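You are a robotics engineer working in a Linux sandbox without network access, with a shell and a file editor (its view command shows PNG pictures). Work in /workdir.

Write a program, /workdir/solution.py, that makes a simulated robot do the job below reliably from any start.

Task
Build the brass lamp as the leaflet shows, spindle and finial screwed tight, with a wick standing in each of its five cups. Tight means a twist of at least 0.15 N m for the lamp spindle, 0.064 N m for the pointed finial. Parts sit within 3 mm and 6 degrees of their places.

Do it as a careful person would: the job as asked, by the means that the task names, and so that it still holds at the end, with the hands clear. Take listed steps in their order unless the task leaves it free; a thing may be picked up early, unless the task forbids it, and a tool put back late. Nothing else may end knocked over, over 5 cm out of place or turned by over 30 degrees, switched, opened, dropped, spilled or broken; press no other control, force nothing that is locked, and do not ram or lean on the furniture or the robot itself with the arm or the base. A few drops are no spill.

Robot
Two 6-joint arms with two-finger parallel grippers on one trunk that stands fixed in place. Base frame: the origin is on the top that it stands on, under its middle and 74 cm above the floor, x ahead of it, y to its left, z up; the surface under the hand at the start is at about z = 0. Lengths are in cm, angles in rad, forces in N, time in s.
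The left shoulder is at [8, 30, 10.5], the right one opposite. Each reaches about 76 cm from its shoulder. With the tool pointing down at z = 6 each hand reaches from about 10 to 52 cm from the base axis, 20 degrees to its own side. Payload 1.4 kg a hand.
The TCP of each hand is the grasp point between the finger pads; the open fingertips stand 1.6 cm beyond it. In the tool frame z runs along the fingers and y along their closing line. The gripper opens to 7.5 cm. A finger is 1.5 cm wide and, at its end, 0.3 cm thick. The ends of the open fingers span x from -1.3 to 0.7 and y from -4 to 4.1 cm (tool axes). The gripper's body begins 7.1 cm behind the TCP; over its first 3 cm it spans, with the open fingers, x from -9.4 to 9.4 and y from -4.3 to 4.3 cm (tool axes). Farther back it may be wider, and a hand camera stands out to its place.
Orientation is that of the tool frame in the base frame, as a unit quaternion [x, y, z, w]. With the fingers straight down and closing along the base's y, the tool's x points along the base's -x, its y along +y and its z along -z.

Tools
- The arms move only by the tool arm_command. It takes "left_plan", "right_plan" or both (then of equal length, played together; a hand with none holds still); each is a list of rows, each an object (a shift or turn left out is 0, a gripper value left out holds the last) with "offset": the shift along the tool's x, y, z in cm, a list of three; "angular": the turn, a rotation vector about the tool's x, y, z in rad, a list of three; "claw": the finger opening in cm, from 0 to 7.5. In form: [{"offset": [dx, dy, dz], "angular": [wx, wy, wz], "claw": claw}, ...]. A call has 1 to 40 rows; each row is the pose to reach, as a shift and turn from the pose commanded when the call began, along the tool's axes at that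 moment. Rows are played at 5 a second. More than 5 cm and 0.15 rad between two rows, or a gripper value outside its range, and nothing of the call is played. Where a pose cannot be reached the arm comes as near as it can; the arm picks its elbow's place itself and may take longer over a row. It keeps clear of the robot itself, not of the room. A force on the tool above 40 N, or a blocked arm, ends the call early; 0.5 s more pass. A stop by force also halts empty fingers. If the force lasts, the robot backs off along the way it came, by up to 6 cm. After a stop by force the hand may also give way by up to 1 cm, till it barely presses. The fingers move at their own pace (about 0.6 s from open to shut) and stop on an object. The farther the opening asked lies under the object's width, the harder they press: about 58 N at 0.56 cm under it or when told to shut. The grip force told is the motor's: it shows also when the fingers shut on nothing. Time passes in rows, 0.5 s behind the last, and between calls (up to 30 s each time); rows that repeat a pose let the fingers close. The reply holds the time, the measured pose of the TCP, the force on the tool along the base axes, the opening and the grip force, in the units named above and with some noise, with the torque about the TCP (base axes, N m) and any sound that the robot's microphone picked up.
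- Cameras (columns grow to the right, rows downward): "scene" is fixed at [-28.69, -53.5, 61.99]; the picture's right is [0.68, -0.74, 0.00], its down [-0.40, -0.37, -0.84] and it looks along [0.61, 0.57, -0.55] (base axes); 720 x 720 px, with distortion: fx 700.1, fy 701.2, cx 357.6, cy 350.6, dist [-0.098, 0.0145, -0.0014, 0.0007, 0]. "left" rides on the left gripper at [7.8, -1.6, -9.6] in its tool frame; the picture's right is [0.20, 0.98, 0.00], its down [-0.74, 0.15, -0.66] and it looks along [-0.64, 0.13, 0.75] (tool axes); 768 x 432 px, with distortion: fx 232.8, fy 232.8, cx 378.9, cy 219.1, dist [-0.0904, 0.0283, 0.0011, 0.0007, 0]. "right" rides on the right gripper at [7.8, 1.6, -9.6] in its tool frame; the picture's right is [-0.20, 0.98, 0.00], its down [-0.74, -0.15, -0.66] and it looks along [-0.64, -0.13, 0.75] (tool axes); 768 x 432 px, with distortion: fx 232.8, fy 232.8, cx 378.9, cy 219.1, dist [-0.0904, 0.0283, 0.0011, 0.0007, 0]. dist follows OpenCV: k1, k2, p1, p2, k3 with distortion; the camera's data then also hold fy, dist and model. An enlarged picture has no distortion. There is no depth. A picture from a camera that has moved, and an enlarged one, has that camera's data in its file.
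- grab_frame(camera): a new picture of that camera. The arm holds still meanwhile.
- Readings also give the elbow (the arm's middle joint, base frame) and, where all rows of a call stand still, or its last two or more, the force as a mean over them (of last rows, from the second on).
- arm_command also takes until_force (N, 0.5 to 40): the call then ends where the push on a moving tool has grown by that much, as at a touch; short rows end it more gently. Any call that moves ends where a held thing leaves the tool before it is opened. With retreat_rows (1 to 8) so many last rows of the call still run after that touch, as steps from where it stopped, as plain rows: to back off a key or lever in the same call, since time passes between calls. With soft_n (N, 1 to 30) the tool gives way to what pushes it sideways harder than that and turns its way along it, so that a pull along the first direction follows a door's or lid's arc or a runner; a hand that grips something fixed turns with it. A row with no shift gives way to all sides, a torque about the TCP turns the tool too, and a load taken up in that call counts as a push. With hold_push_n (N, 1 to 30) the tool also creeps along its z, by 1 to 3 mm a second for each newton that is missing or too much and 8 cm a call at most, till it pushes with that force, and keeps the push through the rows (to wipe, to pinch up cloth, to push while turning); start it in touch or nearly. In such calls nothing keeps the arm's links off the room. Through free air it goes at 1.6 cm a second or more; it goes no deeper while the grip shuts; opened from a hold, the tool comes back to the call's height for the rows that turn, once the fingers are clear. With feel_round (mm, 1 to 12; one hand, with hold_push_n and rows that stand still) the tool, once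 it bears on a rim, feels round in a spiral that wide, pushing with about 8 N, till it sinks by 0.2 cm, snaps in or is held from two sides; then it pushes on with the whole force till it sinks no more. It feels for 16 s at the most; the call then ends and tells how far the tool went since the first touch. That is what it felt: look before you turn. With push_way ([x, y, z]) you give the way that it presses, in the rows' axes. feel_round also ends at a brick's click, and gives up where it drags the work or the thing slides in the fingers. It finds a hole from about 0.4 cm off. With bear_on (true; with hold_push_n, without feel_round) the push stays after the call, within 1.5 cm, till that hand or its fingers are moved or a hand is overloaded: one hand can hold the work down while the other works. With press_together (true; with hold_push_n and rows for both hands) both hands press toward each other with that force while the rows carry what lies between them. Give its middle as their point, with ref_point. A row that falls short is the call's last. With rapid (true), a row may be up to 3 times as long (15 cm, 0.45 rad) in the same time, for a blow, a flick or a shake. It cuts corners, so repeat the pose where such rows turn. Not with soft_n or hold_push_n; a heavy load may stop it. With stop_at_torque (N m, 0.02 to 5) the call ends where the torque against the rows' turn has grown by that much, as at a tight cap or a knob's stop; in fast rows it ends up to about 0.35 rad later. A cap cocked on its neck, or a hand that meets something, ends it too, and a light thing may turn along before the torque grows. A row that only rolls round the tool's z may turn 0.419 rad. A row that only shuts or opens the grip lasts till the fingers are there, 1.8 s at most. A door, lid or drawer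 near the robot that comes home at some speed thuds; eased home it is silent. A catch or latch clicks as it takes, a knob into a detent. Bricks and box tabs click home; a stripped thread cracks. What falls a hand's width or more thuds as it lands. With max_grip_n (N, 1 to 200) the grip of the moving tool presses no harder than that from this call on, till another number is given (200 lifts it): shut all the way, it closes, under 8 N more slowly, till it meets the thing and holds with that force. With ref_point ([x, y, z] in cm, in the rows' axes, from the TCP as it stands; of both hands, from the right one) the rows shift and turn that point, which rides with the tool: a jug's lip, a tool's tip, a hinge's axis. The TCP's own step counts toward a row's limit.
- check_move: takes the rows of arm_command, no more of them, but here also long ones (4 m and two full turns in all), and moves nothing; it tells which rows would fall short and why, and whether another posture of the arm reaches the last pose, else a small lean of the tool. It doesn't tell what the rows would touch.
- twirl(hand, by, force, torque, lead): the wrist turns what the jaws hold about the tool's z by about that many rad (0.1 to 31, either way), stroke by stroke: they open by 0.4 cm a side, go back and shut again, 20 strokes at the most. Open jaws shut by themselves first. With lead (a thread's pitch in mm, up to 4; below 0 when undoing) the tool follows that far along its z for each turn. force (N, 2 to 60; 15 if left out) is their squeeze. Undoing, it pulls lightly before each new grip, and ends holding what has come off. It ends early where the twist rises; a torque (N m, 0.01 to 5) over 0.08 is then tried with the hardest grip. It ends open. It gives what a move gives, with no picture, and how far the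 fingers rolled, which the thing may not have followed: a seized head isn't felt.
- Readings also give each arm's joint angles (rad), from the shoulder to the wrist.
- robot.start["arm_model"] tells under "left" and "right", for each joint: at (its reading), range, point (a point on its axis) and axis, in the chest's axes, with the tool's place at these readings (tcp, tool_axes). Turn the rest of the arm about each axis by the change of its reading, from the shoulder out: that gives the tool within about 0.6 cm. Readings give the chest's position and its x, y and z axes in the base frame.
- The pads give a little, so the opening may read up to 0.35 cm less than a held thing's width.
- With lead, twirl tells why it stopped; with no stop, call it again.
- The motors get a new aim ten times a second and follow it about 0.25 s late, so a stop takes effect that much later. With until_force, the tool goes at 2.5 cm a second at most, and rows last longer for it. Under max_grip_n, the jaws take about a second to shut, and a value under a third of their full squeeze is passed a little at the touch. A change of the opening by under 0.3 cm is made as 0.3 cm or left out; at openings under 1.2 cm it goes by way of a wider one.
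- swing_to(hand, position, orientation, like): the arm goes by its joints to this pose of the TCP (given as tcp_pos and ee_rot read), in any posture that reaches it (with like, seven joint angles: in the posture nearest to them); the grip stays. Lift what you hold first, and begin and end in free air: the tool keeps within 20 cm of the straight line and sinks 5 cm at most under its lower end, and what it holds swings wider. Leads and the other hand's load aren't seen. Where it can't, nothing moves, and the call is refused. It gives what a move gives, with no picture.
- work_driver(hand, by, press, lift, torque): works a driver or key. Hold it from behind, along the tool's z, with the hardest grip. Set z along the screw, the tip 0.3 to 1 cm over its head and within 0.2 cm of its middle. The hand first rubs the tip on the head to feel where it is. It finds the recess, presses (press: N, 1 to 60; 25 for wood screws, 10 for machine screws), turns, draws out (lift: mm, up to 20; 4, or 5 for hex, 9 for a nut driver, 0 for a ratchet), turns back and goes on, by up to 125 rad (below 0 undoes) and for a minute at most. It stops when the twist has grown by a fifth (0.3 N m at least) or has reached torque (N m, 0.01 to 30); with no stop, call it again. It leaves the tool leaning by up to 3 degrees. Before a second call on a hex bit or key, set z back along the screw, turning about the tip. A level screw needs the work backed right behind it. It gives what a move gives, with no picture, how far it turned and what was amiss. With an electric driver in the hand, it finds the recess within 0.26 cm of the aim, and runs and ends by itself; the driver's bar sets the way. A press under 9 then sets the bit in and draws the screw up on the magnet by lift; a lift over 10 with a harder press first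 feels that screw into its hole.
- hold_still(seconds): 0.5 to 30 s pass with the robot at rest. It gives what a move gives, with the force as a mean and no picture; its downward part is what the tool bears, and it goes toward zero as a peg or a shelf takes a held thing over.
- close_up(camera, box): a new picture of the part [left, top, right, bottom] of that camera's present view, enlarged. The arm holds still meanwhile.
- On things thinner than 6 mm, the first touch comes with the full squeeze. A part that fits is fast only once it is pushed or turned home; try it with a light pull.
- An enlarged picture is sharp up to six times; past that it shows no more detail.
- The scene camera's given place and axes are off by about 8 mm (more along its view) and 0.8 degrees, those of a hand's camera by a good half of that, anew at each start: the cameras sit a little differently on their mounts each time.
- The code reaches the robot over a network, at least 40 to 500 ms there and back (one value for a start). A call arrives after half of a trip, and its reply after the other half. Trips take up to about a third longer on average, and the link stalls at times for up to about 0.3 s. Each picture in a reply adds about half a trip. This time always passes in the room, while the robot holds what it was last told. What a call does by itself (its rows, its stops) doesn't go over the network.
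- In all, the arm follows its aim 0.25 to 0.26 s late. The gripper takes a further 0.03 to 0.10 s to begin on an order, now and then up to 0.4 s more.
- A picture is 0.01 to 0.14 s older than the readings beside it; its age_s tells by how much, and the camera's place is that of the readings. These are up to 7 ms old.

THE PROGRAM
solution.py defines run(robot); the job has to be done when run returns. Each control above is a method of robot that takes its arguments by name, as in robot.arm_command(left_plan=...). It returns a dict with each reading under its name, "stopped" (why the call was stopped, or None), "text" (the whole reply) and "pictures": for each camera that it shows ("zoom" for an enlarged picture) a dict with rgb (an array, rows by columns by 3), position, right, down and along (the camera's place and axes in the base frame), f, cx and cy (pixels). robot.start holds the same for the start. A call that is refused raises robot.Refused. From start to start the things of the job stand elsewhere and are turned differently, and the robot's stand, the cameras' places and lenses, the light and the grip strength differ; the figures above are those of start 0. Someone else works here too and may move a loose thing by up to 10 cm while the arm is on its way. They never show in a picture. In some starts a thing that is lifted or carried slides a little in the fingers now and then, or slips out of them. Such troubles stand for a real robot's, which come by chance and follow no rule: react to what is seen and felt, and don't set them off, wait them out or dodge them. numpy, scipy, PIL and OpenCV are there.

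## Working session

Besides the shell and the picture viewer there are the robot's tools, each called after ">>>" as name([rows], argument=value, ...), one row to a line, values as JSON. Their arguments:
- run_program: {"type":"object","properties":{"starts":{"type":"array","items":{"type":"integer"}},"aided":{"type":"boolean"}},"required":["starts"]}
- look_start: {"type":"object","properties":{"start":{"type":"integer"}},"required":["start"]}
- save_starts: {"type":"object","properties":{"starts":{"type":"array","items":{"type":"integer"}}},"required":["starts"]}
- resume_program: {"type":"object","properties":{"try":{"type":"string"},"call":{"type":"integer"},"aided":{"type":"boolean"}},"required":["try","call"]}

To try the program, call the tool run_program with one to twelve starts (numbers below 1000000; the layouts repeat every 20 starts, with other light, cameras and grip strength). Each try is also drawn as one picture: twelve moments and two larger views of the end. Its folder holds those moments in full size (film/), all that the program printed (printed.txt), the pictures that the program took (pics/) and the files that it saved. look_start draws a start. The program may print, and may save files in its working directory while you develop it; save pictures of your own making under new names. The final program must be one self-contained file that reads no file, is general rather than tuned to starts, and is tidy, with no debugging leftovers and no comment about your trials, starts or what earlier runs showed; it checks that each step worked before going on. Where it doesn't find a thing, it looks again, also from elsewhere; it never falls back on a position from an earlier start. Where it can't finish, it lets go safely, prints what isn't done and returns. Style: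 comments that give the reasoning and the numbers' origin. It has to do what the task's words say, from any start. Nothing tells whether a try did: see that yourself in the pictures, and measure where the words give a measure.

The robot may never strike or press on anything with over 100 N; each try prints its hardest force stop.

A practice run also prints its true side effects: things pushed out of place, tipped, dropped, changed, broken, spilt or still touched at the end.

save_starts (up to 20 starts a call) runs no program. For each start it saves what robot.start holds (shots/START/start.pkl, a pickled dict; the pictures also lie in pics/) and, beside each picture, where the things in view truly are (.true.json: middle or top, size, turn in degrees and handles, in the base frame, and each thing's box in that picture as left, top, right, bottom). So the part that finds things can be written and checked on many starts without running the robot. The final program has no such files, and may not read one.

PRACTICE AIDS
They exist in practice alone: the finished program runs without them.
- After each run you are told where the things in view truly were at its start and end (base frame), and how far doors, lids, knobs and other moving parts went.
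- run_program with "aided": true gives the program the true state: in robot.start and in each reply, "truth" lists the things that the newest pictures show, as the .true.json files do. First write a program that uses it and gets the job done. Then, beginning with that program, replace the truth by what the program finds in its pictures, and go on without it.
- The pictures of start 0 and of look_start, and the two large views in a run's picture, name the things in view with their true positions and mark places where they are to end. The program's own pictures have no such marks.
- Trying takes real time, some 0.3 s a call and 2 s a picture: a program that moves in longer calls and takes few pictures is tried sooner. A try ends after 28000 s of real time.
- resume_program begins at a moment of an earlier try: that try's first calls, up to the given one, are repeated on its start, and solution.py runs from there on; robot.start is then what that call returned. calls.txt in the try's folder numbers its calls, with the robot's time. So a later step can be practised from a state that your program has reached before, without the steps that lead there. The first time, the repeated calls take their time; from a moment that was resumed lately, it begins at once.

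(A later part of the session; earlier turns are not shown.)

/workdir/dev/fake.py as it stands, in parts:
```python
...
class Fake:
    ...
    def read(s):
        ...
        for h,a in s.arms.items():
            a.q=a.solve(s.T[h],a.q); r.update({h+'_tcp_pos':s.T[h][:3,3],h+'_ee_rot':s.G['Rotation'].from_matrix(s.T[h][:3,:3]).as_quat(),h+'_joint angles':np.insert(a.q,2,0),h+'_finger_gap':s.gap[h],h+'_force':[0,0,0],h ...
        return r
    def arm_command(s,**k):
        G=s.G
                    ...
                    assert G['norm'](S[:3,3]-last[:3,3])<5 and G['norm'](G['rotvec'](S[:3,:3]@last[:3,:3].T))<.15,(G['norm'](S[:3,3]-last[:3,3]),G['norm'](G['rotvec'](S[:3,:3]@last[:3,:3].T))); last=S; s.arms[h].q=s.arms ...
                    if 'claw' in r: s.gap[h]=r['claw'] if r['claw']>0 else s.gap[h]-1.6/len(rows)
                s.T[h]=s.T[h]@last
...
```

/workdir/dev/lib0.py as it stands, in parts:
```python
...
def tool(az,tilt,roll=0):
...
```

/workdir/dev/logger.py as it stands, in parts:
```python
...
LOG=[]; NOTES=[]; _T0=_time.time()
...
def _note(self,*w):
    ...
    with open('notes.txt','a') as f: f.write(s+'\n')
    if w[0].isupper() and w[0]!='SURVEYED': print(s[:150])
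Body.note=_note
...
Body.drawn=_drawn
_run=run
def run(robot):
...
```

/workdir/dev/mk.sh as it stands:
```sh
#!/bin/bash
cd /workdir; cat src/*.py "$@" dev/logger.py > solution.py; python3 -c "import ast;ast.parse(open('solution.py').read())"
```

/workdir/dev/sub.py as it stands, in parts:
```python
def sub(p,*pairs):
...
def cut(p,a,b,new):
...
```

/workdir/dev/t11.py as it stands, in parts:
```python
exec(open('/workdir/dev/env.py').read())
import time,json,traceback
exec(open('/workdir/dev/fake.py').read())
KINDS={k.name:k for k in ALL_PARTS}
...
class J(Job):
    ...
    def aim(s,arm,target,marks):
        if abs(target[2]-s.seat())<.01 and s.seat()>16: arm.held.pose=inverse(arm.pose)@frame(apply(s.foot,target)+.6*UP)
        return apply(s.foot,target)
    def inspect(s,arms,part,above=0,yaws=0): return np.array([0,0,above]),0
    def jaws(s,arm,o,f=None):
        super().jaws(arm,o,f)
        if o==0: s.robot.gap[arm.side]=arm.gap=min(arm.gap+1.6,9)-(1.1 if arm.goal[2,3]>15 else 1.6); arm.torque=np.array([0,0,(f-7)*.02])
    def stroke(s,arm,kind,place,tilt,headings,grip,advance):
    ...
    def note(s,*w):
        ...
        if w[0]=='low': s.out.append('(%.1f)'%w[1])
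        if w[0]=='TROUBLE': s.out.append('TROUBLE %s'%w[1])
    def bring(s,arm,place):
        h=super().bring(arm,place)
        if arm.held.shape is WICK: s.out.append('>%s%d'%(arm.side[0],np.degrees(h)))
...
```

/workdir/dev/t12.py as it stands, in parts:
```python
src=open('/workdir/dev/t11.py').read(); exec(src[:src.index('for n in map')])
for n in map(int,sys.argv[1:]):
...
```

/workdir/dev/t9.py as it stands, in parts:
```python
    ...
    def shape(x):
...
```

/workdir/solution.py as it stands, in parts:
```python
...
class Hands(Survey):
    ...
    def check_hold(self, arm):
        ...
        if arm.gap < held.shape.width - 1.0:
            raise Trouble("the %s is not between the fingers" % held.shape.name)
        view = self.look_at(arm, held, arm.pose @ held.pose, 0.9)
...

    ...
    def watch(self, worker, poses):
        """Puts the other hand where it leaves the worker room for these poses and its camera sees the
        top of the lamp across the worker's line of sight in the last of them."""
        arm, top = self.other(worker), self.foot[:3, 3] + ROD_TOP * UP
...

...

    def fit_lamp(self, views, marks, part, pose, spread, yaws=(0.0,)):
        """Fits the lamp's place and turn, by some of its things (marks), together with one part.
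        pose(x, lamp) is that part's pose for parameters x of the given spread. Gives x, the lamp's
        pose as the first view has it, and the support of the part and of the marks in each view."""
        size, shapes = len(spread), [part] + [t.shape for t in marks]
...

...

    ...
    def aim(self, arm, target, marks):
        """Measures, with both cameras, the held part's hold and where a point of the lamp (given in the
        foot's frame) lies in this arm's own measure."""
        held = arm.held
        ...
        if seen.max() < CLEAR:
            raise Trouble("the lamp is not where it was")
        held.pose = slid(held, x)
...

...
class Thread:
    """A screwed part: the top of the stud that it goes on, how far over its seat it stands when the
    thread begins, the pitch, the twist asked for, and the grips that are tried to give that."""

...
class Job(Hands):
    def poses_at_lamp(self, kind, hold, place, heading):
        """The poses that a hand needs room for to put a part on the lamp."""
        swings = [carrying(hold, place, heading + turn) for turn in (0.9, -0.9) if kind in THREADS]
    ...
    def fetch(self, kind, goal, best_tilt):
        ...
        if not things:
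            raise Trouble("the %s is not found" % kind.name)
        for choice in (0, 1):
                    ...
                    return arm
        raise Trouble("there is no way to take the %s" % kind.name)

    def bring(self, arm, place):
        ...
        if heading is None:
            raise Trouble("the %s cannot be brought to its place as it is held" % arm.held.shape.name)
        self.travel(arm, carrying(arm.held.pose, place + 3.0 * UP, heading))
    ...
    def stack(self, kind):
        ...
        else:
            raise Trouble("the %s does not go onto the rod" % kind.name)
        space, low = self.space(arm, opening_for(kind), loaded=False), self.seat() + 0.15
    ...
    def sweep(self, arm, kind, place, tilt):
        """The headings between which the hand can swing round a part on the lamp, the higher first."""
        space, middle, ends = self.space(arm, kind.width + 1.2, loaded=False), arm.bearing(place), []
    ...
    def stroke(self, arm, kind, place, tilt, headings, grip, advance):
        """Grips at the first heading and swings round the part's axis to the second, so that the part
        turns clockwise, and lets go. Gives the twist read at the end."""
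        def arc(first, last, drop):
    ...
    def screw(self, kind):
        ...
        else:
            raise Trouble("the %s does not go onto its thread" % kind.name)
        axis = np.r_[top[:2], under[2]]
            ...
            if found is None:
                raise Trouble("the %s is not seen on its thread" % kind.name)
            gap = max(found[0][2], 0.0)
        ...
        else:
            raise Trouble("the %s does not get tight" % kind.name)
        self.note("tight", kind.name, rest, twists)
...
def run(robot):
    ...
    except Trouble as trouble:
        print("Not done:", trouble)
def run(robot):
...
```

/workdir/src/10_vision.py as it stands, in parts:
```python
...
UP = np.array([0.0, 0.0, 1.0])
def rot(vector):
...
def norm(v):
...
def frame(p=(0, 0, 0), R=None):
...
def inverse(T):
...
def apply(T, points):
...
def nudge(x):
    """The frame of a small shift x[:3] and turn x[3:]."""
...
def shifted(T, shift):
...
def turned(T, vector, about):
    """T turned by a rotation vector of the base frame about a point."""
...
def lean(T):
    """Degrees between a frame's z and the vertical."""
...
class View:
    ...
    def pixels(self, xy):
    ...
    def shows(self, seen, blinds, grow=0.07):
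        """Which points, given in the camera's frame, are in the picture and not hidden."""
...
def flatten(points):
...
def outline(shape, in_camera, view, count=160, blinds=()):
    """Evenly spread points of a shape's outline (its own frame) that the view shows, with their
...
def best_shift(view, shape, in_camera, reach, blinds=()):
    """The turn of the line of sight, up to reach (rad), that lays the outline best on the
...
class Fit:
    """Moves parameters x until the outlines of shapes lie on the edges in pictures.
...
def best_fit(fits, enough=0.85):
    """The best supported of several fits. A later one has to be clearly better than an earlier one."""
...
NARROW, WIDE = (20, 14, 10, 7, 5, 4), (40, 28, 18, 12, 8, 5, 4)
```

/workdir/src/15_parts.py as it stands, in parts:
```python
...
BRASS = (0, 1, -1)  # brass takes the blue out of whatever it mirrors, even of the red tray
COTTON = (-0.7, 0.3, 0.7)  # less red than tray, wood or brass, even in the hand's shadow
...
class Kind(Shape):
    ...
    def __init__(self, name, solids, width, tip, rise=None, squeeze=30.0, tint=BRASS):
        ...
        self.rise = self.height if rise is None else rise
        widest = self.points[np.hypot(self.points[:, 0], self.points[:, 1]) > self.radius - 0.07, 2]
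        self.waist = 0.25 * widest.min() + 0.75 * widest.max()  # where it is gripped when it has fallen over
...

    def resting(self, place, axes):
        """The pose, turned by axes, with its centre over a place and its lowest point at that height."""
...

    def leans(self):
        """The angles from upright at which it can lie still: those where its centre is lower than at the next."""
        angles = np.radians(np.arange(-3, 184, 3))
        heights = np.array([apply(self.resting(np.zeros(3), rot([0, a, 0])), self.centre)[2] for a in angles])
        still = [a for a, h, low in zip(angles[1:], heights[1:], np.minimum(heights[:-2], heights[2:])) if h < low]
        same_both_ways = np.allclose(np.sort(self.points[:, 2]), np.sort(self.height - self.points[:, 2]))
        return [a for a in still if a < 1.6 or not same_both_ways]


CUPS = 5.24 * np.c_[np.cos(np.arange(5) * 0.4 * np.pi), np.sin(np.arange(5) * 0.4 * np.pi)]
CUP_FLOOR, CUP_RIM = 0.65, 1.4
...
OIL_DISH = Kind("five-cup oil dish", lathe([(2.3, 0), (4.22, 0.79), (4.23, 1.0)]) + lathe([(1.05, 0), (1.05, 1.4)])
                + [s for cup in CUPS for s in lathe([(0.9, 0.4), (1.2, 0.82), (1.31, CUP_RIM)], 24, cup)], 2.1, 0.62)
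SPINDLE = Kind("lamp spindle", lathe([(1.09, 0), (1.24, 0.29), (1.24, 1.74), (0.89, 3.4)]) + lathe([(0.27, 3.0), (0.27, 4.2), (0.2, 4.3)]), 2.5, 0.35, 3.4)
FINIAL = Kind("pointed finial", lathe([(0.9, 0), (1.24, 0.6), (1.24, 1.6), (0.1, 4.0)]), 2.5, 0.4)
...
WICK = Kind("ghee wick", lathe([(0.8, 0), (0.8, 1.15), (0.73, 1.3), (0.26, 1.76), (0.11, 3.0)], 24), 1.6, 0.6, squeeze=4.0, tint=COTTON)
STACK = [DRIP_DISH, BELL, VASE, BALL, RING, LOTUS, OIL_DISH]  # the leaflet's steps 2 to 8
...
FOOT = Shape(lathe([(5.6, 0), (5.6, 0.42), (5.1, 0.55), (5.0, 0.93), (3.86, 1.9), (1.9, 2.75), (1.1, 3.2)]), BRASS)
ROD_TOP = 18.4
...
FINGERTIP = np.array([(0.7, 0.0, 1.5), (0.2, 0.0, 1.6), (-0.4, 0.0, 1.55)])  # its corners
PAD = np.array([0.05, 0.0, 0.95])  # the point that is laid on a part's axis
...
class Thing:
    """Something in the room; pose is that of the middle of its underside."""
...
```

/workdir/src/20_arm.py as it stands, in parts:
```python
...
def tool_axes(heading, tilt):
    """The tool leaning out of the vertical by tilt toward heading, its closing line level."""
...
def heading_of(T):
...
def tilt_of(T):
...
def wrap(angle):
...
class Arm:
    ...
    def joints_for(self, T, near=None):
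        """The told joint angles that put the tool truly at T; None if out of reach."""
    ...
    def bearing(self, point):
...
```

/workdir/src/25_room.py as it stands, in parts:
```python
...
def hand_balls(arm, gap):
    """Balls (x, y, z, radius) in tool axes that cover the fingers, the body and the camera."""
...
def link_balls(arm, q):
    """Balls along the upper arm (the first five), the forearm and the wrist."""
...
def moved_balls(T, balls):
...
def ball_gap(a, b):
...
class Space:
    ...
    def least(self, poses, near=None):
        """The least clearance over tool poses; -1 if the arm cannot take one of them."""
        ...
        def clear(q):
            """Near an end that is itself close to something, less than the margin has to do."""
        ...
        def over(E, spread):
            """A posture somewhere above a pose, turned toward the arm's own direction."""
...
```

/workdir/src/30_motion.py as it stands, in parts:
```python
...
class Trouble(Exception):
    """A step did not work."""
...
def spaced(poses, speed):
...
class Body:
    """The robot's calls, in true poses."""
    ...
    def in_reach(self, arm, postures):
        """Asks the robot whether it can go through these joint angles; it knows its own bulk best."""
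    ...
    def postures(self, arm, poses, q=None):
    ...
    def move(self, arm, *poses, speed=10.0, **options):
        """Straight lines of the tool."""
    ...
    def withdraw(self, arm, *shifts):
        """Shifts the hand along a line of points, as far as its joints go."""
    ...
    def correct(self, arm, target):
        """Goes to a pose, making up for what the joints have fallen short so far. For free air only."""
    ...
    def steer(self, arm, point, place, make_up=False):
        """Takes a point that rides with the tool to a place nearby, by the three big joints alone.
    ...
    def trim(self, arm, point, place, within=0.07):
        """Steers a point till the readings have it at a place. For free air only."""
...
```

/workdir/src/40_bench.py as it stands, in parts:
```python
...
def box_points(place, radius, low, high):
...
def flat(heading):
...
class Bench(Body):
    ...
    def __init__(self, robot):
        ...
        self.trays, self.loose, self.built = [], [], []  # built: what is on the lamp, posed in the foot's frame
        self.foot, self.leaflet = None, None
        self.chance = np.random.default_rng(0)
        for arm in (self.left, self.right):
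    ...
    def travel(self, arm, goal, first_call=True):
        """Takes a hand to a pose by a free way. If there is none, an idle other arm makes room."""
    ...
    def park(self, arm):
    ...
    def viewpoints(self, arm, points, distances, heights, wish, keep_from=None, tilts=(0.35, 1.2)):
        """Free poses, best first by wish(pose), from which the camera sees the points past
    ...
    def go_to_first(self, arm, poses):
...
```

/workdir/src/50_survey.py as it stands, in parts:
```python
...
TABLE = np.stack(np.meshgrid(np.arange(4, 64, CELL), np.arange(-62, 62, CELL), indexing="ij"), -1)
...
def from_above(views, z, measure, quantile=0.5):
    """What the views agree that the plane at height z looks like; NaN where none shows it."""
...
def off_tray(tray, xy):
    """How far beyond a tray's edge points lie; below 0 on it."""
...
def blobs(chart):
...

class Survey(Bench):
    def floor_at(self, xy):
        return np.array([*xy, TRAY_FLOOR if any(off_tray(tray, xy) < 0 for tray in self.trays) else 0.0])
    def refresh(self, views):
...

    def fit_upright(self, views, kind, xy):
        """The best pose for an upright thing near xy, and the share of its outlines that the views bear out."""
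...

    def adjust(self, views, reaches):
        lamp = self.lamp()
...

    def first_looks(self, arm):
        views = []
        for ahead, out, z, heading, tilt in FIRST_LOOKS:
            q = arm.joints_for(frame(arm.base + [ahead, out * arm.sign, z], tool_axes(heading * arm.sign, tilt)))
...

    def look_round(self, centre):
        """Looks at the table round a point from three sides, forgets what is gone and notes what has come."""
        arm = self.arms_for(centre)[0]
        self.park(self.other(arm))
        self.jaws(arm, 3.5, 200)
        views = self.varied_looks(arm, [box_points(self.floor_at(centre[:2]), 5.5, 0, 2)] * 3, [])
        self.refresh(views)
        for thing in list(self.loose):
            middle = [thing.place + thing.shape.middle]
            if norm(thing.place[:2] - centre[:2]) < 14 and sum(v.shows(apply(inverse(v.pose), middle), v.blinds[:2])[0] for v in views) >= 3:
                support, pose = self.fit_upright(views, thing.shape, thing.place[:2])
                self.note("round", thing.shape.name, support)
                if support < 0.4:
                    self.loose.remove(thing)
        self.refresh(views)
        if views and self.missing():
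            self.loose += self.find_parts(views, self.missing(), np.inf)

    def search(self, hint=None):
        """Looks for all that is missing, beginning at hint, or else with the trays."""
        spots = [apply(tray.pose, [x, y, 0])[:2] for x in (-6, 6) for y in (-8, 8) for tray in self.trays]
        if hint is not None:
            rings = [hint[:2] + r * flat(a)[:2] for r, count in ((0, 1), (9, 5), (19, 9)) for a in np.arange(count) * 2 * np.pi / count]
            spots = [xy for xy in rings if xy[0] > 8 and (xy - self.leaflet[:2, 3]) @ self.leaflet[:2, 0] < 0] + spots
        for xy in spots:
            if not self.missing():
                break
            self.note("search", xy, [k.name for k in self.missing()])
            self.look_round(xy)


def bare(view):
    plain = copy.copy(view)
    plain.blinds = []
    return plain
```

```bash
cd /workdir; python3 - <<'E'
import sys; sys.path.insert(0,'dev')
from sub import sub,cut
cut('src/15_parts.py','        widest = ','    def resting','''        radii, z = np.hypot(self.points[:, 0], self.points[:, 1]), self.points[:, 2]
        widest = z[radii > self.radius - 0.07]
        self.waist = float(np.clip(0.25 * widest.min() + 0.75 * widest.max(), 0.4, self.height - 0.4))  # gripped when fallen over
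        self.centre = UP * np.average(z, weights=radii ** 1.5)  # of mass, roughly
        self.same_both_ways = np.allclose(np.sort(z), np.sort(self.height - z))

''')
cut('src/15_parts.py','    def leans','CUPS = ','''    def leans(self):
        """The angles from upright at which it can lie still: its centre is lower there than within 9 degrees."""
        angles = np.radians(np.arange(-9, 190, 3))
        heights = [apply(self.resting(np.zeros(3), rot([0, a, 0])), self.centre)[2] for a in angles]
        return [angles[k] for k in range(3, len(angles) - 3) if heights[k] == min(heights[k - 3:k + 4])
                and (angles[k] < 1.6 or not self.same_both_ways)]


''')
cut('src/50_survey.py','    def fit_upright','    def adjust','''    def fit_part(self, views, kind, place, starts, give=0.0):
        """The best pose for a part that rests near a place, turned about as one of starts says, and the
        share of its outlines that the views bear out. give: 1 if it may lean on something."""
        middle = place + kind.centre
        views = [v for v in views if v.shows(apply(inverse(v.pose), [middle]), v.blinds[:2])[0]]
        views = sorted(views, key=lambda v: norm(v.pose[:3, 3] - middle) / v.f[0])[:5]
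        cameras, best = [inverse(v.pose) for v in views], (0.0, None)
        scale = max([v.f[0] / norm(v.pose[:3, 3] - middle) for v in views] + [0]) / 10
        for axes in starts if views else []:
            def pose(x):
                return kind.resting(place + x[:3], rot(x[3:]) @ axes)

            def poses(x):
                T = pose(x)
                return [C @ T for C in cameras]
            fit = Fit([(v, kind) for v in views], poses, np.zeros(6), np.array([1, 1, 0.15 * give, 0.1 * give, 0.1 * give, 0.25]) + 1e-4,
                      [max(int(reach * scale), 3) for reach in (7, 4, 2, 2)], count=60)
            if fit.share > best[0] + 0.02:
                best = fit.share, pose(fit.x)
            if best[0] > 0.85:
                break
        return best

    def find_parts(self, views, kinds, fallen=False):
        """Things of the given kinds, each at the patch that fits it best: upright on the trays or,
        if they may have fallen, anywhere and any way up."""
        free = np.min([off_tray(tray, TABLE) for tray in self.trays], 0) < (np.inf if fallen else 0)
        free &= (TABLE - self.leaflet[:2, 3]) @ self.leaflet[:2, 0] < -0.5
        for thing in self.loose + self.lamp()[:1]:
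            free &= np.linalg.norm(TABLE - thing.middle[:2], axis=2) > 0.9 * min(thing.shape.radius, FOOT.radius)
        spots = [(xy, radius, tint) for measure, z, tint in ((brassiness, 1.0, BRASS), (paleness, 0.9 if fallen else 1.3, COTTON))
                 for xy, radius in blobs(from_above(views, z, measure, 0.35) * free)]
        tried = {(kind, k): self.fit_part(views, kind, self.floor_at(xy), ways_up(kind, fallen), float(fallen))
                 for kind in set(kinds) for k, (xy, radius, tint) in enumerate(spots)
                 if np.allclose(kind.tint, tint) and -1.0 < min(kind.radius, 4.8) - radius < (2.2 if fallen else 1.7)}
        scores = np.array([[tried.get((kind, k), (0.0,))[0] for k in range(len(spots))] for kind in kinds]).reshape(len(kinds), -1)
        self.note("spots", [(xy.round(1).tolist(), round(r, 1)) for xy, r, _ in spots], scores if fallen else "")
        return [Thing(kinds[i], tried[kinds[i], k][1]) for i, k in zip(*linear_sum_assignment(-scores)) if scores[i, k] > 0.45]

''')
sub('src/50_survey.py','''class Survey(Bench):
''','''def ways_up(kind, fallen):
    """The turns from which to start fitting a part."""
    ways = []
    for angle in kind.leans() if fallen else [0.0]:
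        yaws = np.arange(0, 360, 24) if 0.1 < angle < 3.0 else (0, 18, 36, 54) if kind is OIL_DISH else (0,)
        ways += [rot(np.radians(yaw) * UP) @ rot([0, angle, 0]) for yaw in yaws]
    return ways


class Survey(Bench):
''')
cut('src/50_survey.py','    def look_round','def bare','''    def look_round(self, centre):
        """Looks at the table round a point from three sides, forgets what is gone and notes what has come."""
        views = []
        for arm in self.arms_for(centre):
            if len(views) < 4:
                self.jaws(arm, 3.5, 200)
                views += self.varied_looks(arm, [box_points(self.floor_at(centre[:2]), 5.5, 0, 2)] * 3, [])
        self.refresh(views)
        for thing in list(self.loose):
            if norm(thing.place[:2] - centre[:2]) < 14 and sum(v.shows(apply(inverse(v.pose), [thing.middle]), v.blinds[:2])[0] for v in views) >= 3:
                xy = apply(thing.pose, thing.shape.centre)[:2]
                support, pose = self.fit_part(views, thing.shape, self.floor_at(xy), [thing.pose[:3, :3]], float(lean(thing.pose) > 1))
                self.note("round", thing.shape.name, support)
                if support < 0.45:
                    self.loose.remove(thing)
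                elif norm(pose[:2, 3] - thing.place[:2]) > 0.3:
                    thing.pose = pose
        self.refresh(views)
        if views and self.missing():
            found = self.find_parts(views, self.missing(), True)
            for t in found:
                self.note("FOUND", t.shape.name, t.middle, lean(t.pose))
            self.loose += found
            self.refresh(views)
            self.shown(views, found)

    def search(self, hint=None):
        """Looks for all that is missing, beginning at hint, or else with the trays."""
        spots = [apply(tray.pose, [x, y, 0])[:2] for x in (-6, 6) for y in (-8, 8) for tray in self.trays]
        if hint is not None:
            rings = [hint[:2] + r * flat(a)[:2] for r, count in ((0, 1), (10, 5), (22, 9)) for a in np.arange(count) * 2 * np.pi / count]
            spots = [xy for xy in rings if xy[0] > 8 and (xy - self.leaflet[:2, 3]) @ self.leaflet[:2, 0] < 0] + spots
        for xy in spots:
            if not self.missing():
                break
            self.note("search", xy, [k.name for k in self.missing()])
            self.look_round(xy)


''')
E
cat > src/60_work.py <<'E'
# --------------------------------------------------------------------------- taking and putting down
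def pinch_pose(point, lowest, heading, tilt):
    """The tool's pose that has a point between the pads, raised if need be to keep the fingertips over lowest."""
    axes = tool_axes(heading, tilt)
    T = frame(point - axes @ PAD, axes)
    return shifted(T, max(lowest - apply(T, FINGERTIP)[:, 2].min(), 0.0) * UP)


def grip_pose(kind, place, heading, tilt):
    """The tool's pose for a part that stands at a place."""
    return pinch_pose(place, place[2] + kind.tip, heading, tilt)


def taking(thing, heading, tilt):
    """The tool's pose for a part that stands or has fallen over."""
    if thing.upright:
        return grip_pose(thing.shape, thing.place, heading, tilt)
    return pinch_pose(apply(thing.pose, thing.shape.waist * UP), thing.points[:, 2].min() + 0.2, heading, tilt)


def width_of(thing):
    return thing.shape.width if thing.upright else 2 * thing.shape.radius


def carrying(hold, place, heading):
    """The tool's pose that has a part, posed at hold in the tool's frame, upright at a place."""
    axis = hold[:3, 2]
    axes = tool_axes(heading, np.arctan2(-axis[0], -axis[2]))
    axes = rot(np.cross(axes @ axis, UP)) @ axes
    return frame(place - axes @ hold[:3, 3], axes)


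def slid(held, x):
    """A held thing's pose, shifted by x[:3], turned by x[3:6] about the pads and by x[6] about its own axis."""
    return shifted(turned(held.pose, x[3:6], PAD), x[:3]) @ frame(R=rot(x[6] * UP))


HOVER = 5.0  # over the tallest loose part, the spindle
CLEAR = 0.45  # share of an outline with an edge by it that counts as seen; chance gives up to 0.35
TILTS = np.radians(np.arange(-30, 47, 4))  # at the table the hand's body sets one limit, its camera the other


class Gone(Trouble):
    """A thing is not where it was."""

    def __init__(self, thing):
        super().__init__("the %s is not where it should be" % thing.shape.name)
        self.thing = thing


class LampGone(Trouble):
    """The lamp is not where it was."""


class Hands(Survey):
    def own_space(self, arm, gap, without=None, loaded=False):
        """The room without the other arm, which gives way when the time comes."""
        space = self.space(arm, gap, without, loaded)
        space.other = space.other[:1]
        return space

    def lamp_heading(self, arm, kind, hold, place, enough=0.5):
        """The heading nearest the arm's own direction at which it can bring a held part down over a place."""
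        space = self.own_space(arm, kind.width + 1.0)
        for turn in sorted(np.arange(-1.5, 1.51, 0.15), key=abs):
            heading = arm.bearing(place) + turn
            if space.least([carrying(hold, place + z * UP, heading) for z in (0.6, 2.0, 4.0)]) > enough:
                return heading
        return None

    def tilts_for(self, arm, kind, goal):
        """The tilts of the hand at which it can bring a part that it took upright to goal."""
        return [tilt for tilt in TILTS[TILTS > 0.28] if self.lamp_heading(arm, kind, inverse(grip_pose(kind, np.zeros(3), 0.0, tilt)), goal) is not None]

    def grasps(self, arm, thing, tilts, opening, worth):
        """Poses to take a thing from, the best first by their room and by worth(pose)."""
        space, axis, found = self.own_space(arm, opening, thing), thing.pose[:3, 2], []
        if abs(axis[2]) > 0.95:
            headings = arm.bearing(thing.place) + np.radians(np.arange(-132, 133, 12))
        else:  # the fingers have to close across its axis
            headings = np.arctan2(axis[1], axis[0]) + np.array([0, np.pi])
        for heading, tilt in itertools.product(headings, tilts):
            G = taking(thing, heading, tilt)
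            # The fingertips have to go near the floor, so the test is made with them a little higher.
            room = space.least([shifted(G, z * UP) for z in (0.6, HOVER)])
            if room > 0.55:
                found.append((3 * min(room, 0.85) - 0.3 * abs(wrap(heading - arm.bearing(thing.place))) + worth(G), G))
        return [G for _, G in sorted(found, key=lambda pair: -pair[0])]

    def close_look(self, arm, points, margin):
        """An enlarged picture of things whose places are known well enough to trust any edge there:
        at a grazing angle brass mirrors without any tint."""
        view = self.look(arm, points, margin)
        view.plain = 0.3
        return view

    def look_at(self, arm, thing, points, margin):
        view = self.close_look(arm, points[::4], margin)
        view.blinds += [(t.shape, inverse(view.pose) @ t.pose) for t in self.loose + self.lamp() if t is not thing]
        return view

    def check_round(self, arm):
        """Makes sure that the loose things near the hand still stand where they did."""
        view = self.look(arm)
        self.refresh([view])
        for thing in self.loose:
            if norm(thing.place - view.pose[:3, 3]) < 25:
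                fit = Fit([(view, thing.shape)], lambda x: [inverse(view.pose) @ shifted(thing.pose, x)], np.zeros(3), [0.3, 0.3, 0.15], (6, 4, 3), count=60)
                self.note("near", thing.shape.name, fit.points[0], fit.support[0])
                if fit.points[0] >= 25 and fit.support[0] < 0.2:
                    raise Gone(thing)

    def check_place(self, arm, thing):
        """Measures a loose thing afresh from where the hand is."""
        view = self.look_at(arm, thing, thing.points, 0.8)
        before = inverse(view.pose) @ thing.pose
        start = (view.pose @ best_shift(view, thing.shape, before, 0.5 / norm(before[:3, 3]))[0])[:3, 3] - thing.place

        def pose(x):
            return shifted(turned(thing.pose, x[3] * UP, apply(thing.pose, thing.shape.centre)), x[:3])
        fit = Fit([(view, thing.shape)], lambda x: [inverse(view.pose) @ pose(x)], np.zeros(4), [0.3, 0.3, 0.1, 0.1], NARROW[1:], x=np.r_[start, 0])
        self.note("place", thing.shape.name, fit.x, fit.support, fit.points)
        if fit.share < CLEAR:
            raise Gone(thing)
        thing.pose = pose(fit.x)

    def check_hold(self, arm):
        """Measures how the part lies between the fingers, which leave it free to slide along the pads
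        and to swing about the closing line, and little else. Tells by how much that has changed."""
        held = arm.held
        if self.lost(arm):
            raise Trouble("the %s is not between the fingers" % held.shape.name)
        view = self.look_at(arm, held, apply(arm.pose, held.points), 0.9)
        starts = [(NARROW, 0, 0, 0), (WIDE, 0, 0, 0)] + [(WIDE, *start) for start in ((0.4, 0.4, 0), (0, 0, 0.25), (0, 0, -0.25), (-0.4, 0.4, 0), (0.4, -0.4, 0), (0.8, 0.8, 0))]
        fit = best_fit(Fit([(view, held.shape)], lambda x: [inverse(arm.mount()) @ slid(held, x)], np.zeros(7),
                           [0.3, 0.1, 0.3, 0.025, 0.1, 0.025, 0.1], reaches, x=[across, 0, along, 0, swing, 0, 0])
                       for reaches, across, along, swing in starts)
        self.note("hold", held.shape.name, fit.x, fit.support, fit.points, arm.gap)
        self.drawn([(view, held.shape)], [inverse(arm.mount()) @ slid(held, fit.x)])
        if fit.share < CLEAR:
            raise Trouble("the %s does not lie in the fingers as it should" % held.shape.name)
        held.pose = slid(held, fit.x)
        return norm(fit.x[:3]) + 2 * abs(fit.x[4])

    @staticmethod
    def lost(arm):
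        return arm.gap < 0.5 * arm.held.shape.width

    def hover(self, arm, poses):
        """Goes over the first of the poses that there is a way to."""
        for T in itertools.islice(poses, 6):
            try:
                self.travel(arm, shifted(T, HOVER * UP))
            except Stopped:
                raise
            except Trouble:
                continue
            if self.in_reach(arm, self.postures(arm, spaced([arm.goal, T], 10.0))):
                return T
        raise Trouble("the %s arm finds no way down" % arm.side)

    def pick(self, arm, thing, grasps, opening):
        kind = thing.shape
        self.jaws(arm, opening, 200)
        G = self.hover(arm, grasps)
        heading, tilt = heading_of(G), tilt_of(G)
        self.note("grasp", kind.name, np.degrees([heading, tilt]))
        self.check_round(arm)
        for height in (1.2, 0.15):
            self.check_place(arm, thing)
            G = taking(thing, heading, tilt)
            self.correct(arm, shifted(G, height * UP))
        self.trim(arm, PAD, apply(G, PAD), 0.1)
        # The closing fingers centre the part and set its axis square to their closing line.
        hold = inverse(arm.pose) @ thing.pose
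        hold = turned(hold, np.cross(hold[:3, 2], hold[:3, 2] * [1, 0, 1]), PAD)
        hold[1, 3] = 0.0
        self.jaws(arm, 0.0, kind.squeeze)
        self.loose.remove(thing)
        arm.held = Thing(kind, hold)
        self.move(arm, shifted(G, HOVER * UP), speed=6.0)
        self.check_hold(arm)

    def let_go(self, arm, wider=1.6):
        self.jaws(arm, min(max(arm.gap, arm.held.shape.width) + wider, 7.5))
        arm.held, arm.bias = None, np.zeros(6)

    def retreat(self, arm):
        """Takes a hand some way off whatever it is near: back, up, or both, as there is the most room."""
        space, start, back = self.space(arm), arm.goal, -flat(heading_of(arm.goal))

        def room(way):
            return sum(min(space.least([shifted(start, shift)]), 2.0) for shift in (way[0], (way[0] + way[1]) / 2, way[1]))
        self.withdraw(arm, *max([(1.2 * UP, 1.5 * UP + 4.5 * back), (2.0 * UP, 4.5 * UP), (2.0 * UP, 4.0 * UP + 3.0 * back),
                                 (2.0 * back, 4.5 * back + UP)], key=room))

    def open_spots(self, arm, kind, near):
        """Level places with room round them for a part, the best first."""
        def room(xy):
            return min([norm(xy - t.middle[:2]) - t.shape.bound for t in self.loose] + [norm(xy - self.foot[:2, 3]) - 9.0]
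                       + [abs(off_tray(tray, xy) + 0.4) + 1.0 for tray in self.trays]  # a rim is low
                       + [(self.leaflet[:2, 3] - xy) @ self.leaflet[:2, 0] - 5.0, xy[0] - 10.0, 48.0 - abs(xy[1])]) - kind.bound
        spots = [arm.base[:2] + r * flat(a)[:2] for r in range(18, 40, 3) for a in np.arange(-1.3, 1.31, 0.13)]
        spots = [xy for xy in spots if room(xy) > 1.3]
        return [self.floor_at(xy) for xy in sorted(spots, key=lambda xy: 0.06 * norm(xy - near[:2]) - min(room(xy), 3.5))]

    def set_down(self, arm, near):
        """Sets the held part on an open spot, as near to upright as the hand can turn it."""
        held, space = arm.held, self.own_space(arm, arm.gap + 1.0)
        spots = self.open_spots(arm, held.shape, near)[:30]

        def poses():
            for tilt in sorted(TILTS, key=lambda tilt: lean(frame(R=tool_axes(0.0, tilt)) @ held.pose)):
                for turn, spot in itertools.product((0.0, 0.5, -0.5), spots):
                    T = held.shape.resting(spot + 0.15 * UP, tool_axes(arm.bearing(spot) + turn, tilt) @ held.pose[:3, :3]) @ inverse(held.pose)
                    T = shifted(T, max(spot[2] + 0.2 - apply(T, FINGERTIP)[:, 2].min(), 0.0) * UP)
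                    if space.least([shifted(T, z * UP) for z in (0.6, HOVER)]) > 0.55:
                        yield T
                        break
        T = self.hover(arm, poses())
        self.note("DOWN", held.shape.name, T[:3, 3], np.degrees(tilt_of(T)), lean(T @ held.pose))
        if self.lost(arm):
            raise Trouble("the %s is not between the fingers" % held.shape.name)
        self.correct(arm, shifted(T, 0.8 * UP))
        self.correct(arm, T)
        self.let_go(arm, 1.2)
        self.withdraw(arm, HOVER * UP)
        self.search(T[:3, 3])

    def rearrange(self, thing, near, neighbours=2):
        """Moves a part that has fallen over or is hemmed in to an open spot, turning it toward upright
        on the way. If the fingers cannot get at it, a neighbour is moved instead."""
        def worth(G):
            hold = inverse(G) @ thing.pose
            return -0.1 * min(lean(frame(R=tool_axes(0.0, tilt)) @ hold) for tilt in TILTS[2:])
        opening = width_of(thing) + 1.0
        for arm in self.arms_for(thing.place) if opening < 7.5 else ():
            grasps = self.grasps(arm, thing, TILTS, opening, worth)
            if grasps:
                self.note("REARRANGE", thing.shape.name, thing.middle, lean(thing.pose))
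                self.pick(arm, thing, grasps, opening)
                return self.set_down(arm, near)
        others = [t for t in self.loose if t is not thing and norm(t.middle - thing.middle) < 12]
        if not neighbours or not others:
            raise Trouble("there is no way to take the %s" % thing.shape.name)
        other = min(others, key=lambda t: norm(t.middle - thing.middle) - t.shape.bound)
        return self.rearrange(other, 3 * other.place - 2 * thing.place, neighbours - 1)
E
cat > src/65_lamp.py <<'E'


# --------------------------------------------------------------------------- measuring at the lamp
class Eyes(Hands):
    def watch(self, worker, poses):
        """Puts the other hand where it leaves the worker room for these poses and its camera sees the
        top of the lamp across the worker's line of sight in the last of them."""
        arm, top = self.other(worker), self.foot[:3, 3] + ROD_TOP * UP
        heading, hand = heading_of(poses[-1]), hand_balls(worker, 5.0)[::2]
        room = np.vstack([np.vstack([moved_balls(T, hand), link_balls(worker, q)])
                          for T, q in ((T, worker.joints_for(T)) for T in poses) if q is not None])

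        def across(T):
            way = (top - (T @ arm.mount())[:3, 3]) * [1, 1, 0]
            return abs(np.cross(flat(heading), way)[2]) / norm(way)
        if arm.watching and across(arm.goal) > 0.6 and ball_gap(self.space(worker).other, room) > 3.5:
            return
        self.note("watch")
        self.jaws(arm, 7.5, 200)
        self.go_to_first(arm, self.viewpoints(arm, box_points(top, 4.0, -3, 4), (20, 38), (ROD_TOP + 1.5, ROD_TOP + 7),
                                              lambda T: across(T) - norm(T[:3, 3] - top) / 50, room))
        arm.watching = True

    def fit_lamp(self, views, marks, part, pose, spread, yaws=(0.0,)):
        """Fits the lamp's place and turn, by some of its things (marks), together with one part.
        pose(x, lamp) is that part's pose for parameters x of the given spread. Gives x, the lamp's
        pose as the first view has it, and the support of the part and of the marks in each view."""
        size, shapes = len(spread), [part] + [t.shape for t in marks]
        sights = [(view, shape) for view in views for shape in shapes]
        local = [inverse(self.foot) @ t.pose for t in marks]
        whole = [(t.shape, inverse(self.foot) @ t.pose) for t in self.lamp()]

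        def lamp(x):
            return shifted(self.foot, x[size:size + 3]) @ frame(R=rot(x[size + 3] * UP))

        def poses(x):
            # The two arms' own measures of the room differ by a millimetre or two.
            cameras = [inverse(shifted(view.pose, k * x[-3:])) for k, view in enumerate(views)]
            return [C @ T for C in cameras for T in [pose(x[:size], lamp(x))] + [lamp(x) @ L for L in local]]

        def blinds(x, k):
            first, now = k - k % len(shapes), poses(x)
            foot = now[first + 1] @ inverse(local[0])
            return [(part, now[first])] + [(shape, foot @ L) for shape, L in whole]
        fit = best_fit(Fit(sights, poses, np.r_[np.zeros(size + 3), yaw, np.zeros(3)], np.r_[spread, [0.2] * 3, 0.1, [0.2] * 3], reaches, blinds=blinds)
                       for yaw in yaws for reaches in (NARROW, WIDE))
        self.note("lamp", part.name, fit.x, fit.support, fit.points)
        self.drawn(sights, poses(fit.x))
        good, count = (fit.support * fit.points).reshape(len(views), -1), fit.points.reshape(len(views), -1)
        return fit.x[:size], lamp(fit.x), good[:, 0] / np.maximum(count[:, 0], 15), good[:, 1:].sum(1) / np.maximum(count[:, 1:].sum(1), 15)

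    def follow_lamp(self, pose):
        self.foot = shifted(pose, -pose[2, 3] * UP)

    def aim(self, arm, target, marks):
        """Measures, with both cameras, the held part's hold and where a point of the lamp (given in the
        foot's frame) lies in this arm's own measure."""
        held = arm.held
        if self.lost(arm):
            raise Trouble("the %s is not between the fingers" % held.shape.name)
        points = np.vstack([apply(arm.pose, held.points[::4]), box_points(apply(self.foot, target), 0.8, -2.5, 0)]
                           + [t.points[::4] for t in marks if t.shape is OIL_DISH])
        views = [self.close_look(a, points, 0.4) for a in (arm, self.other(arm))]
        self.note("creep", views[0].tool[:3, 3] - arm.pose[:3, 3])
        for again in (False, True):
            x, lamp, own, seen = self.fit_lamp(views, marks, held.shape, lambda x, _: views[0].tool @ slid(held, x), [0.15, 0.04, 0.15, 0.015, 0.05, 0.015, 0.1])
            if own[0] > CLEAR + 0.1 or again:
                break
            self.check_hold(arm)  # it may have slid
        if seen.max() < CLEAR:
            raise LampGone("the lamp is not where it was")
        held.pose = slid(held, x)
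        self.follow_lamp(lamp)
        return apply(lamp, target)

    def inspect(self, arms, part, above=0.0, turned_by=(0.0,)):
        """Where a part of the lamp is, in the first arm's measure, how far that is off its place (cm) and
        how far it leans (degrees); None if it is not seen there. above: how much higher it is expected."""
        lamp = self.lamp()
        own = lamp[2 + self.built.index(part)]
        marks = [t for t in lamp if t is not own and t.shape is not WICK and t.points[:, 2].max() > own.place[2] - 3.0]
        whole_dish = part.shape is WICK or len(turned_by) > 1
        points = np.vstack([own.points[::4], own.points[::4] + above * UP, box_points(own.place, 1.5, -2.0, 0)]
                           + [t.points[::4] for t in marks if t.shape is OIL_DISH and whole_dish])
        views = [self.close_look(arm, points, 0.6) for arm in arms]

        def pose(x, lamp):
            return lamp @ shifted(part.pose, above * UP) @ nudge(np.r_[x, 0])
        x, lamp, seen, _ = self.fit_lamp(views, marks, part.shape, pose, [0.15, 0.15, 0.3, 0.04, 0.04], turned_by)
        if seen.max() < CLEAR:
            return None
        self.follow_lamp(lamp)
        return pose(x, lamp)[:3, 3], x[:3] + above * UP, float(np.degrees(norm(x[3:])))

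    def view_lamp(self, arm, part):
        """Takes a hand to a new place from which it sees a part of the lamp."""
        place, before = apply(self.foot, part.place), arm.goal[:3, 3]
        self.jaws(arm, 7.5, 200)
        self.go_to_first(arm, self.viewpoints(arm, box_points(place, 3.5, -1.5, 4), (15, 26), (max(place[2], 7) + 1, max(place[2], 7) + 7),
                                              lambda T: min(norm(T[:3, 3] - before), 10) - norm(T[:3, 3] - place) / 3))

    def find_lamp(self):
        """Finds the lamp anew. It may be anywhere near, so both hands look from their own sides."""
        views = []
        for arm in (self.left, self.right):
            self.park(arm)
            self.jaws(arm, 3.5, 200)
            views += self.first_looks(arm, FIRST_LOOKS[2:4])
        self.refresh(views)
        self.find_foot(views)
        lamp = self.lamp()
        for view in views:
            view.blinds = view.blinds[:2]

        def pose(x):
            return shifted(self.foot, [x[0], x[1], 0]) @ frame(R=rot(x[2] * UP))
        fit = best_fit(Fit([(view, t.shape) for view in views for t in lamp],
                           lambda x: [inverse(view.pose) @ pose(x) @ inverse(self.foot) @ t.pose for view in views for t in lamp],
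                           [0, 0, yaw], [1.0, 1.0, 0.2], (10, 6, 4, 3), count=60) for yaw in np.radians([0, 18, 36, 54]))
        self.foot = pose(fit.x)
        self.note("LAMP", self.foot[:3, 3], fit.share)
E
cat > src/70_job.py <<'E'


# --------------------------------------------------------------------------- the job
class Thread:
    """A screwed part: the top of the stud that it goes on, how far over its seat it stands when the
    thread begins, the pitch, the twist asked for, and the grips that are tried to give that."""

    def __init__(self, top, run, pitch, twist, grips):
        self.top, self.run, self.pitch, self.twist, self.grips = top, run, pitch, twist, grips


# The pads slip at about 0.0095 N m for each newton of grip, so the grip doses the twist. The whole
# lamp turns on the table from about 0.3 N m on.
THREADS = {SPINDLE: Thread(ROD_TOP, 0.75, 0.125, 0.15, (18, 24, 28, 34, 42)),
           FINIAL: Thread(21.3, 0.6, 0.1, 0.064, (12, 15, 18, 22, 27))}
RUNNING_GRIP = 7.0


class Job(Eyes):
    def entry(self, part):
        """The point, in the foot's frame, where a part's underside first meets the lamp."""
        if part.shape is WICK:
            return part.place + (CUP_RIM - CUP_FLOOR) * UP
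        return (THREADS[part.shape].top if part.shape in THREADS else ROD_TOP) * UP

    def marks(self, part):
        """The things of the lamp that a part is aimed by."""
        if part.shape is WICK:
            return [t for t in self.lamp() if t.shape is OIL_DISH]
        return self.lamp()[-1:] if part.shape is FINIAL else self.lamp()[1:2]

    def poses_at_lamp(self, part, hold, heading):
        """The poses that a hand needs room for to put a part on the lamp."""
        entry = apply(self.foot, self.entry(part))
        swings = [carrying(hold, entry, heading + turn) for turn in (0.9, -0.9) if part.shape in THREADS]
        return swings + [carrying(hold, place, heading) for place in (apply(self.foot, part.place), entry + 3.0 * UP)]

    def fetch(self, part):
        """Picks up a loose thing for a place on the lamp, such that it can be brought there. Gives the arm."""
        kind, goal = part.shape, apply(self.foot, self.entry(part))
        # The farther the hand leans, the lower it can go before its body meets the rod's top.
        best_tilt = 0.8 if part.place[2] < 6 or kind in THREADS else 0.6
        tilts = {arm: self.tilts_for(arm, kind, goal) for arm in (self.left, self.right)}
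        for _ in range(6):
            things = sorted((t for t in self.loose if t.shape is kind), key=lambda t: norm(t.place[:2] - goal[:2]))
            if not things:
                raise Trouble("the %s is not found" % kind.name)
            for wider, choice, thing in itertools.product((1.6, 1.0), (0, 1), (t for t in things if t.upright)):
                arm = self.arms_for(thing.place)[choice]
                grasps = self.grasps(arm, thing, tilts[arm], kind.width + wider, lambda G: -1.5 * abs(tilt_of(G) - best_tilt))
                if grasps:
                    hold = inverse(grasps[0]) @ thing.pose
                    heading = self.lamp_heading(arm, kind, hold, goal, 0.0) or arm.bearing(goal)
                    self.watch(arm, [grasps[0], shifted(grasps[0], HOVER * UP)] + self.poses_at_lamp(part, hold, heading))
                    self.pick(arm, thing, grasps, kind.width + wider)
                    return arm
            # Both arms reach the table before the lamp.
            self.rearrange(things[0], things[0].place if tilts[self.arms_for(things[0].place)[0]] else self.foot[:3, 3] - [13, 0, 0])
        raise Trouble("there is no way to take the %s" % kind.name)

    def bring(self, arm, part):
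        """Carries the held thing to 3 cm over where it enters. Gives the hand's heading there."""
        entry = apply(self.foot, self.entry(part))
        heading = self.lamp_heading(arm, part.shape, arm.held.pose, entry, 0.3)
        if heading is None:
            raise Trouble("the %s cannot be brought to its place as it is held" % part.shape.name)
        self.travel(arm, carrying(arm.held.pose, entry + 3.0 * UP, heading))
        self.watch(arm, self.poses_at_lamp(part, arm.held.pose, heading))
        self.check_hold(arm)
        return heading

    def line_up(self, arm, part, heading):
        """Brings the held thing to 4 mm over where it enters. Gives that point in the arm's own measure."""
        entry = self.entry(part)
        self.correct(arm, carrying(arm.held.pose, apply(self.foot, entry) + 1.2 * UP, heading))
        place = self.aim(arm, entry, self.marks(part))
        self.correct(arm, carrying(arm.held.pose, place + 0.6 * UP, heading))
        for _ in range(3):
            self.trim(arm, arm.held.place, place + 0.4 * UP)
            place = self.aim(arm, entry, self.marks(part))
            self.note("off", apply(arm.pose, arm.held.place) - place, lean(arm.pose @ arm.held.pose))
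            if norm((apply(arm.pose, arm.held.place) - place)[:2]) < 0.1:
                break
        return place

    def sink(self, arm, depth):
        """A careful step straight down. Gives by how much the hand has been held up."""
        before = apply(arm.pose, arm.held.place)
        self.steer(arm, arm.held.place, apply(arm.goal, arm.held.place) - depth * UP)
        self.note("sink", apply(arm.pose, arm.held.place) - before + depth * UP, arm.force)
        return apply(arm.pose, arm.held.place)[2] - before[2] + depth

    def enter(self, arm, top, depth, step):
        """Lowers the held thing to depth under the point top, and stops where the hand is held up by
        3 mm, which its springiness makes about 5 N. Gives the depth that it got to."""
        lag, steps = 0.0, int(np.ceil(depth / step)) + 1
        way = apply(arm.pose, arm.held.place)[2] - top[2] + depth
        for _ in range(steps):
            lag += self.sink(arm, way / steps)
            if lag > 0.3:
                break
        return top[2] - apply(arm.pose, arm.held.place)[2]

    def lift_off(self, arm, top):
        self.note("BLOCKED", arm.held.shape.name)
        self.move(arm, shifted(arm.goal, (top[2] + 1.5 - apply(arm.goal, arm.held.place)[2]) * UP), speed=4.0)
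        self.check_hold(arm)

    def stack(self, arm, part, heading):
        """Slides a part down the rod, as far as the hand has room; it slides the rest by itself."""
        for _ in range(3):
            top = self.line_up(arm, part, heading)
            if self.enter(arm, top, 0.9, 0.4) > 0.55 and self.check_hold(arm) < 0.35:
                break
            self.lift_off(arm, top)
        else:
            raise Trouble("the %s does not go onto the rod" % part.shape.name)

        def at(z):
            return carrying(arm.held.pose, np.r_[top[:2], z], heading)
        space, low = self.space(arm, part.shape.width + 1.6, loaded=False), part.place[2] + top[2] - ROD_TOP + 0.15
        while space.least([at(low)]) < 0.5 and low < top[2] - 1.2:
            low += 0.2
        self.move(arm, at(low), speed=4.0, until_force=12.0)
        self.note("low", low - part.place[2], apply(arm.pose, arm.held.place) - apply(arm.goal, arm.held.place), arm.force)
        if part.shape is OIL_DISH:  # the lamp's frame turns with the only part that is not round
            pose = arm.pose @ arm.held.pose
            self.foot = frame(self.foot[:3, 3], rot(np.arctan2(pose[1, 0], pose[0, 0]) * UP))

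    def start_thread(self, arm, part, heading):
        """Sets a part on its stud, and makes the first turn under a light push so that the thread catches."""
        thread = THREADS[part.shape]
        for _ in range(3):
            top = self.line_up(arm, part, heading)
            self.enter(arm, top, thread.top - part.place[2] - thread.run + 0.5, 0.25)
            seat = self.aim(arm, part.place, self.lamp()[-1:])
            off = apply(arm.pose, arm.held.place) - seat
            self.note("entered", off)
            if off[2] < thread.run + 0.18 and norm(off[:2]) < 0.3:
                break
            self.lift_off(arm, top)
        else:
            raise Trouble("the %s does not go onto its thread" % part.shape.name)
        space = self.space(arm, loaded=False)
        turns = [turned(arm.goal, -angle * UP, top) for angle in np.arange(0.1, 0.85, 0.1)]
        turns = list(itertools.takewhile(lambda T: space.least([T]) > 0.25, turns))
        if turns:
            self.move(arm, *turns)

    def stand_wick(self, arm, part, heading):
        """The fingertips do not fit into a cup beside the wick, so they stop just over its rim."""
        top = self.line_up(arm, part, heading)
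        room = apply(arm.pose, FINGERTIP)[:, 2].min() - apply(arm.pose, arm.held.place)[2]
        self.enter(arm, top, min(room, CUP_RIM - CUP_FLOOR) - 0.08, 0.4)

    def put_on(self, part):
        arm = self.worker = self.fetch(part)
        heading = self.bring(arm, part)
        (self.stand_wick if part.shape is WICK else self.start_thread if part.shape in THREADS else self.stack)(arm, part, heading)
        self.let_go(arm, 1.0 if part.shape is WICK else 1.4)
        self.built.append(part)
        self.retreat(arm)

    def locate(self, part, heights=(0.0,), turned_by=(0.0,)):
        """Looks for a part of the lamp, from other places too if need be; see inspect."""
        arms = [self.worker] + [arm for arm in [self.other(self.worker)] if arm.watching and part.place[2] > 13]
        for look in range(3):
            if look:
                arms = [(self.worker, self.other(self.worker))[look - 1]]
                self.view_lamp(arms[0], part)
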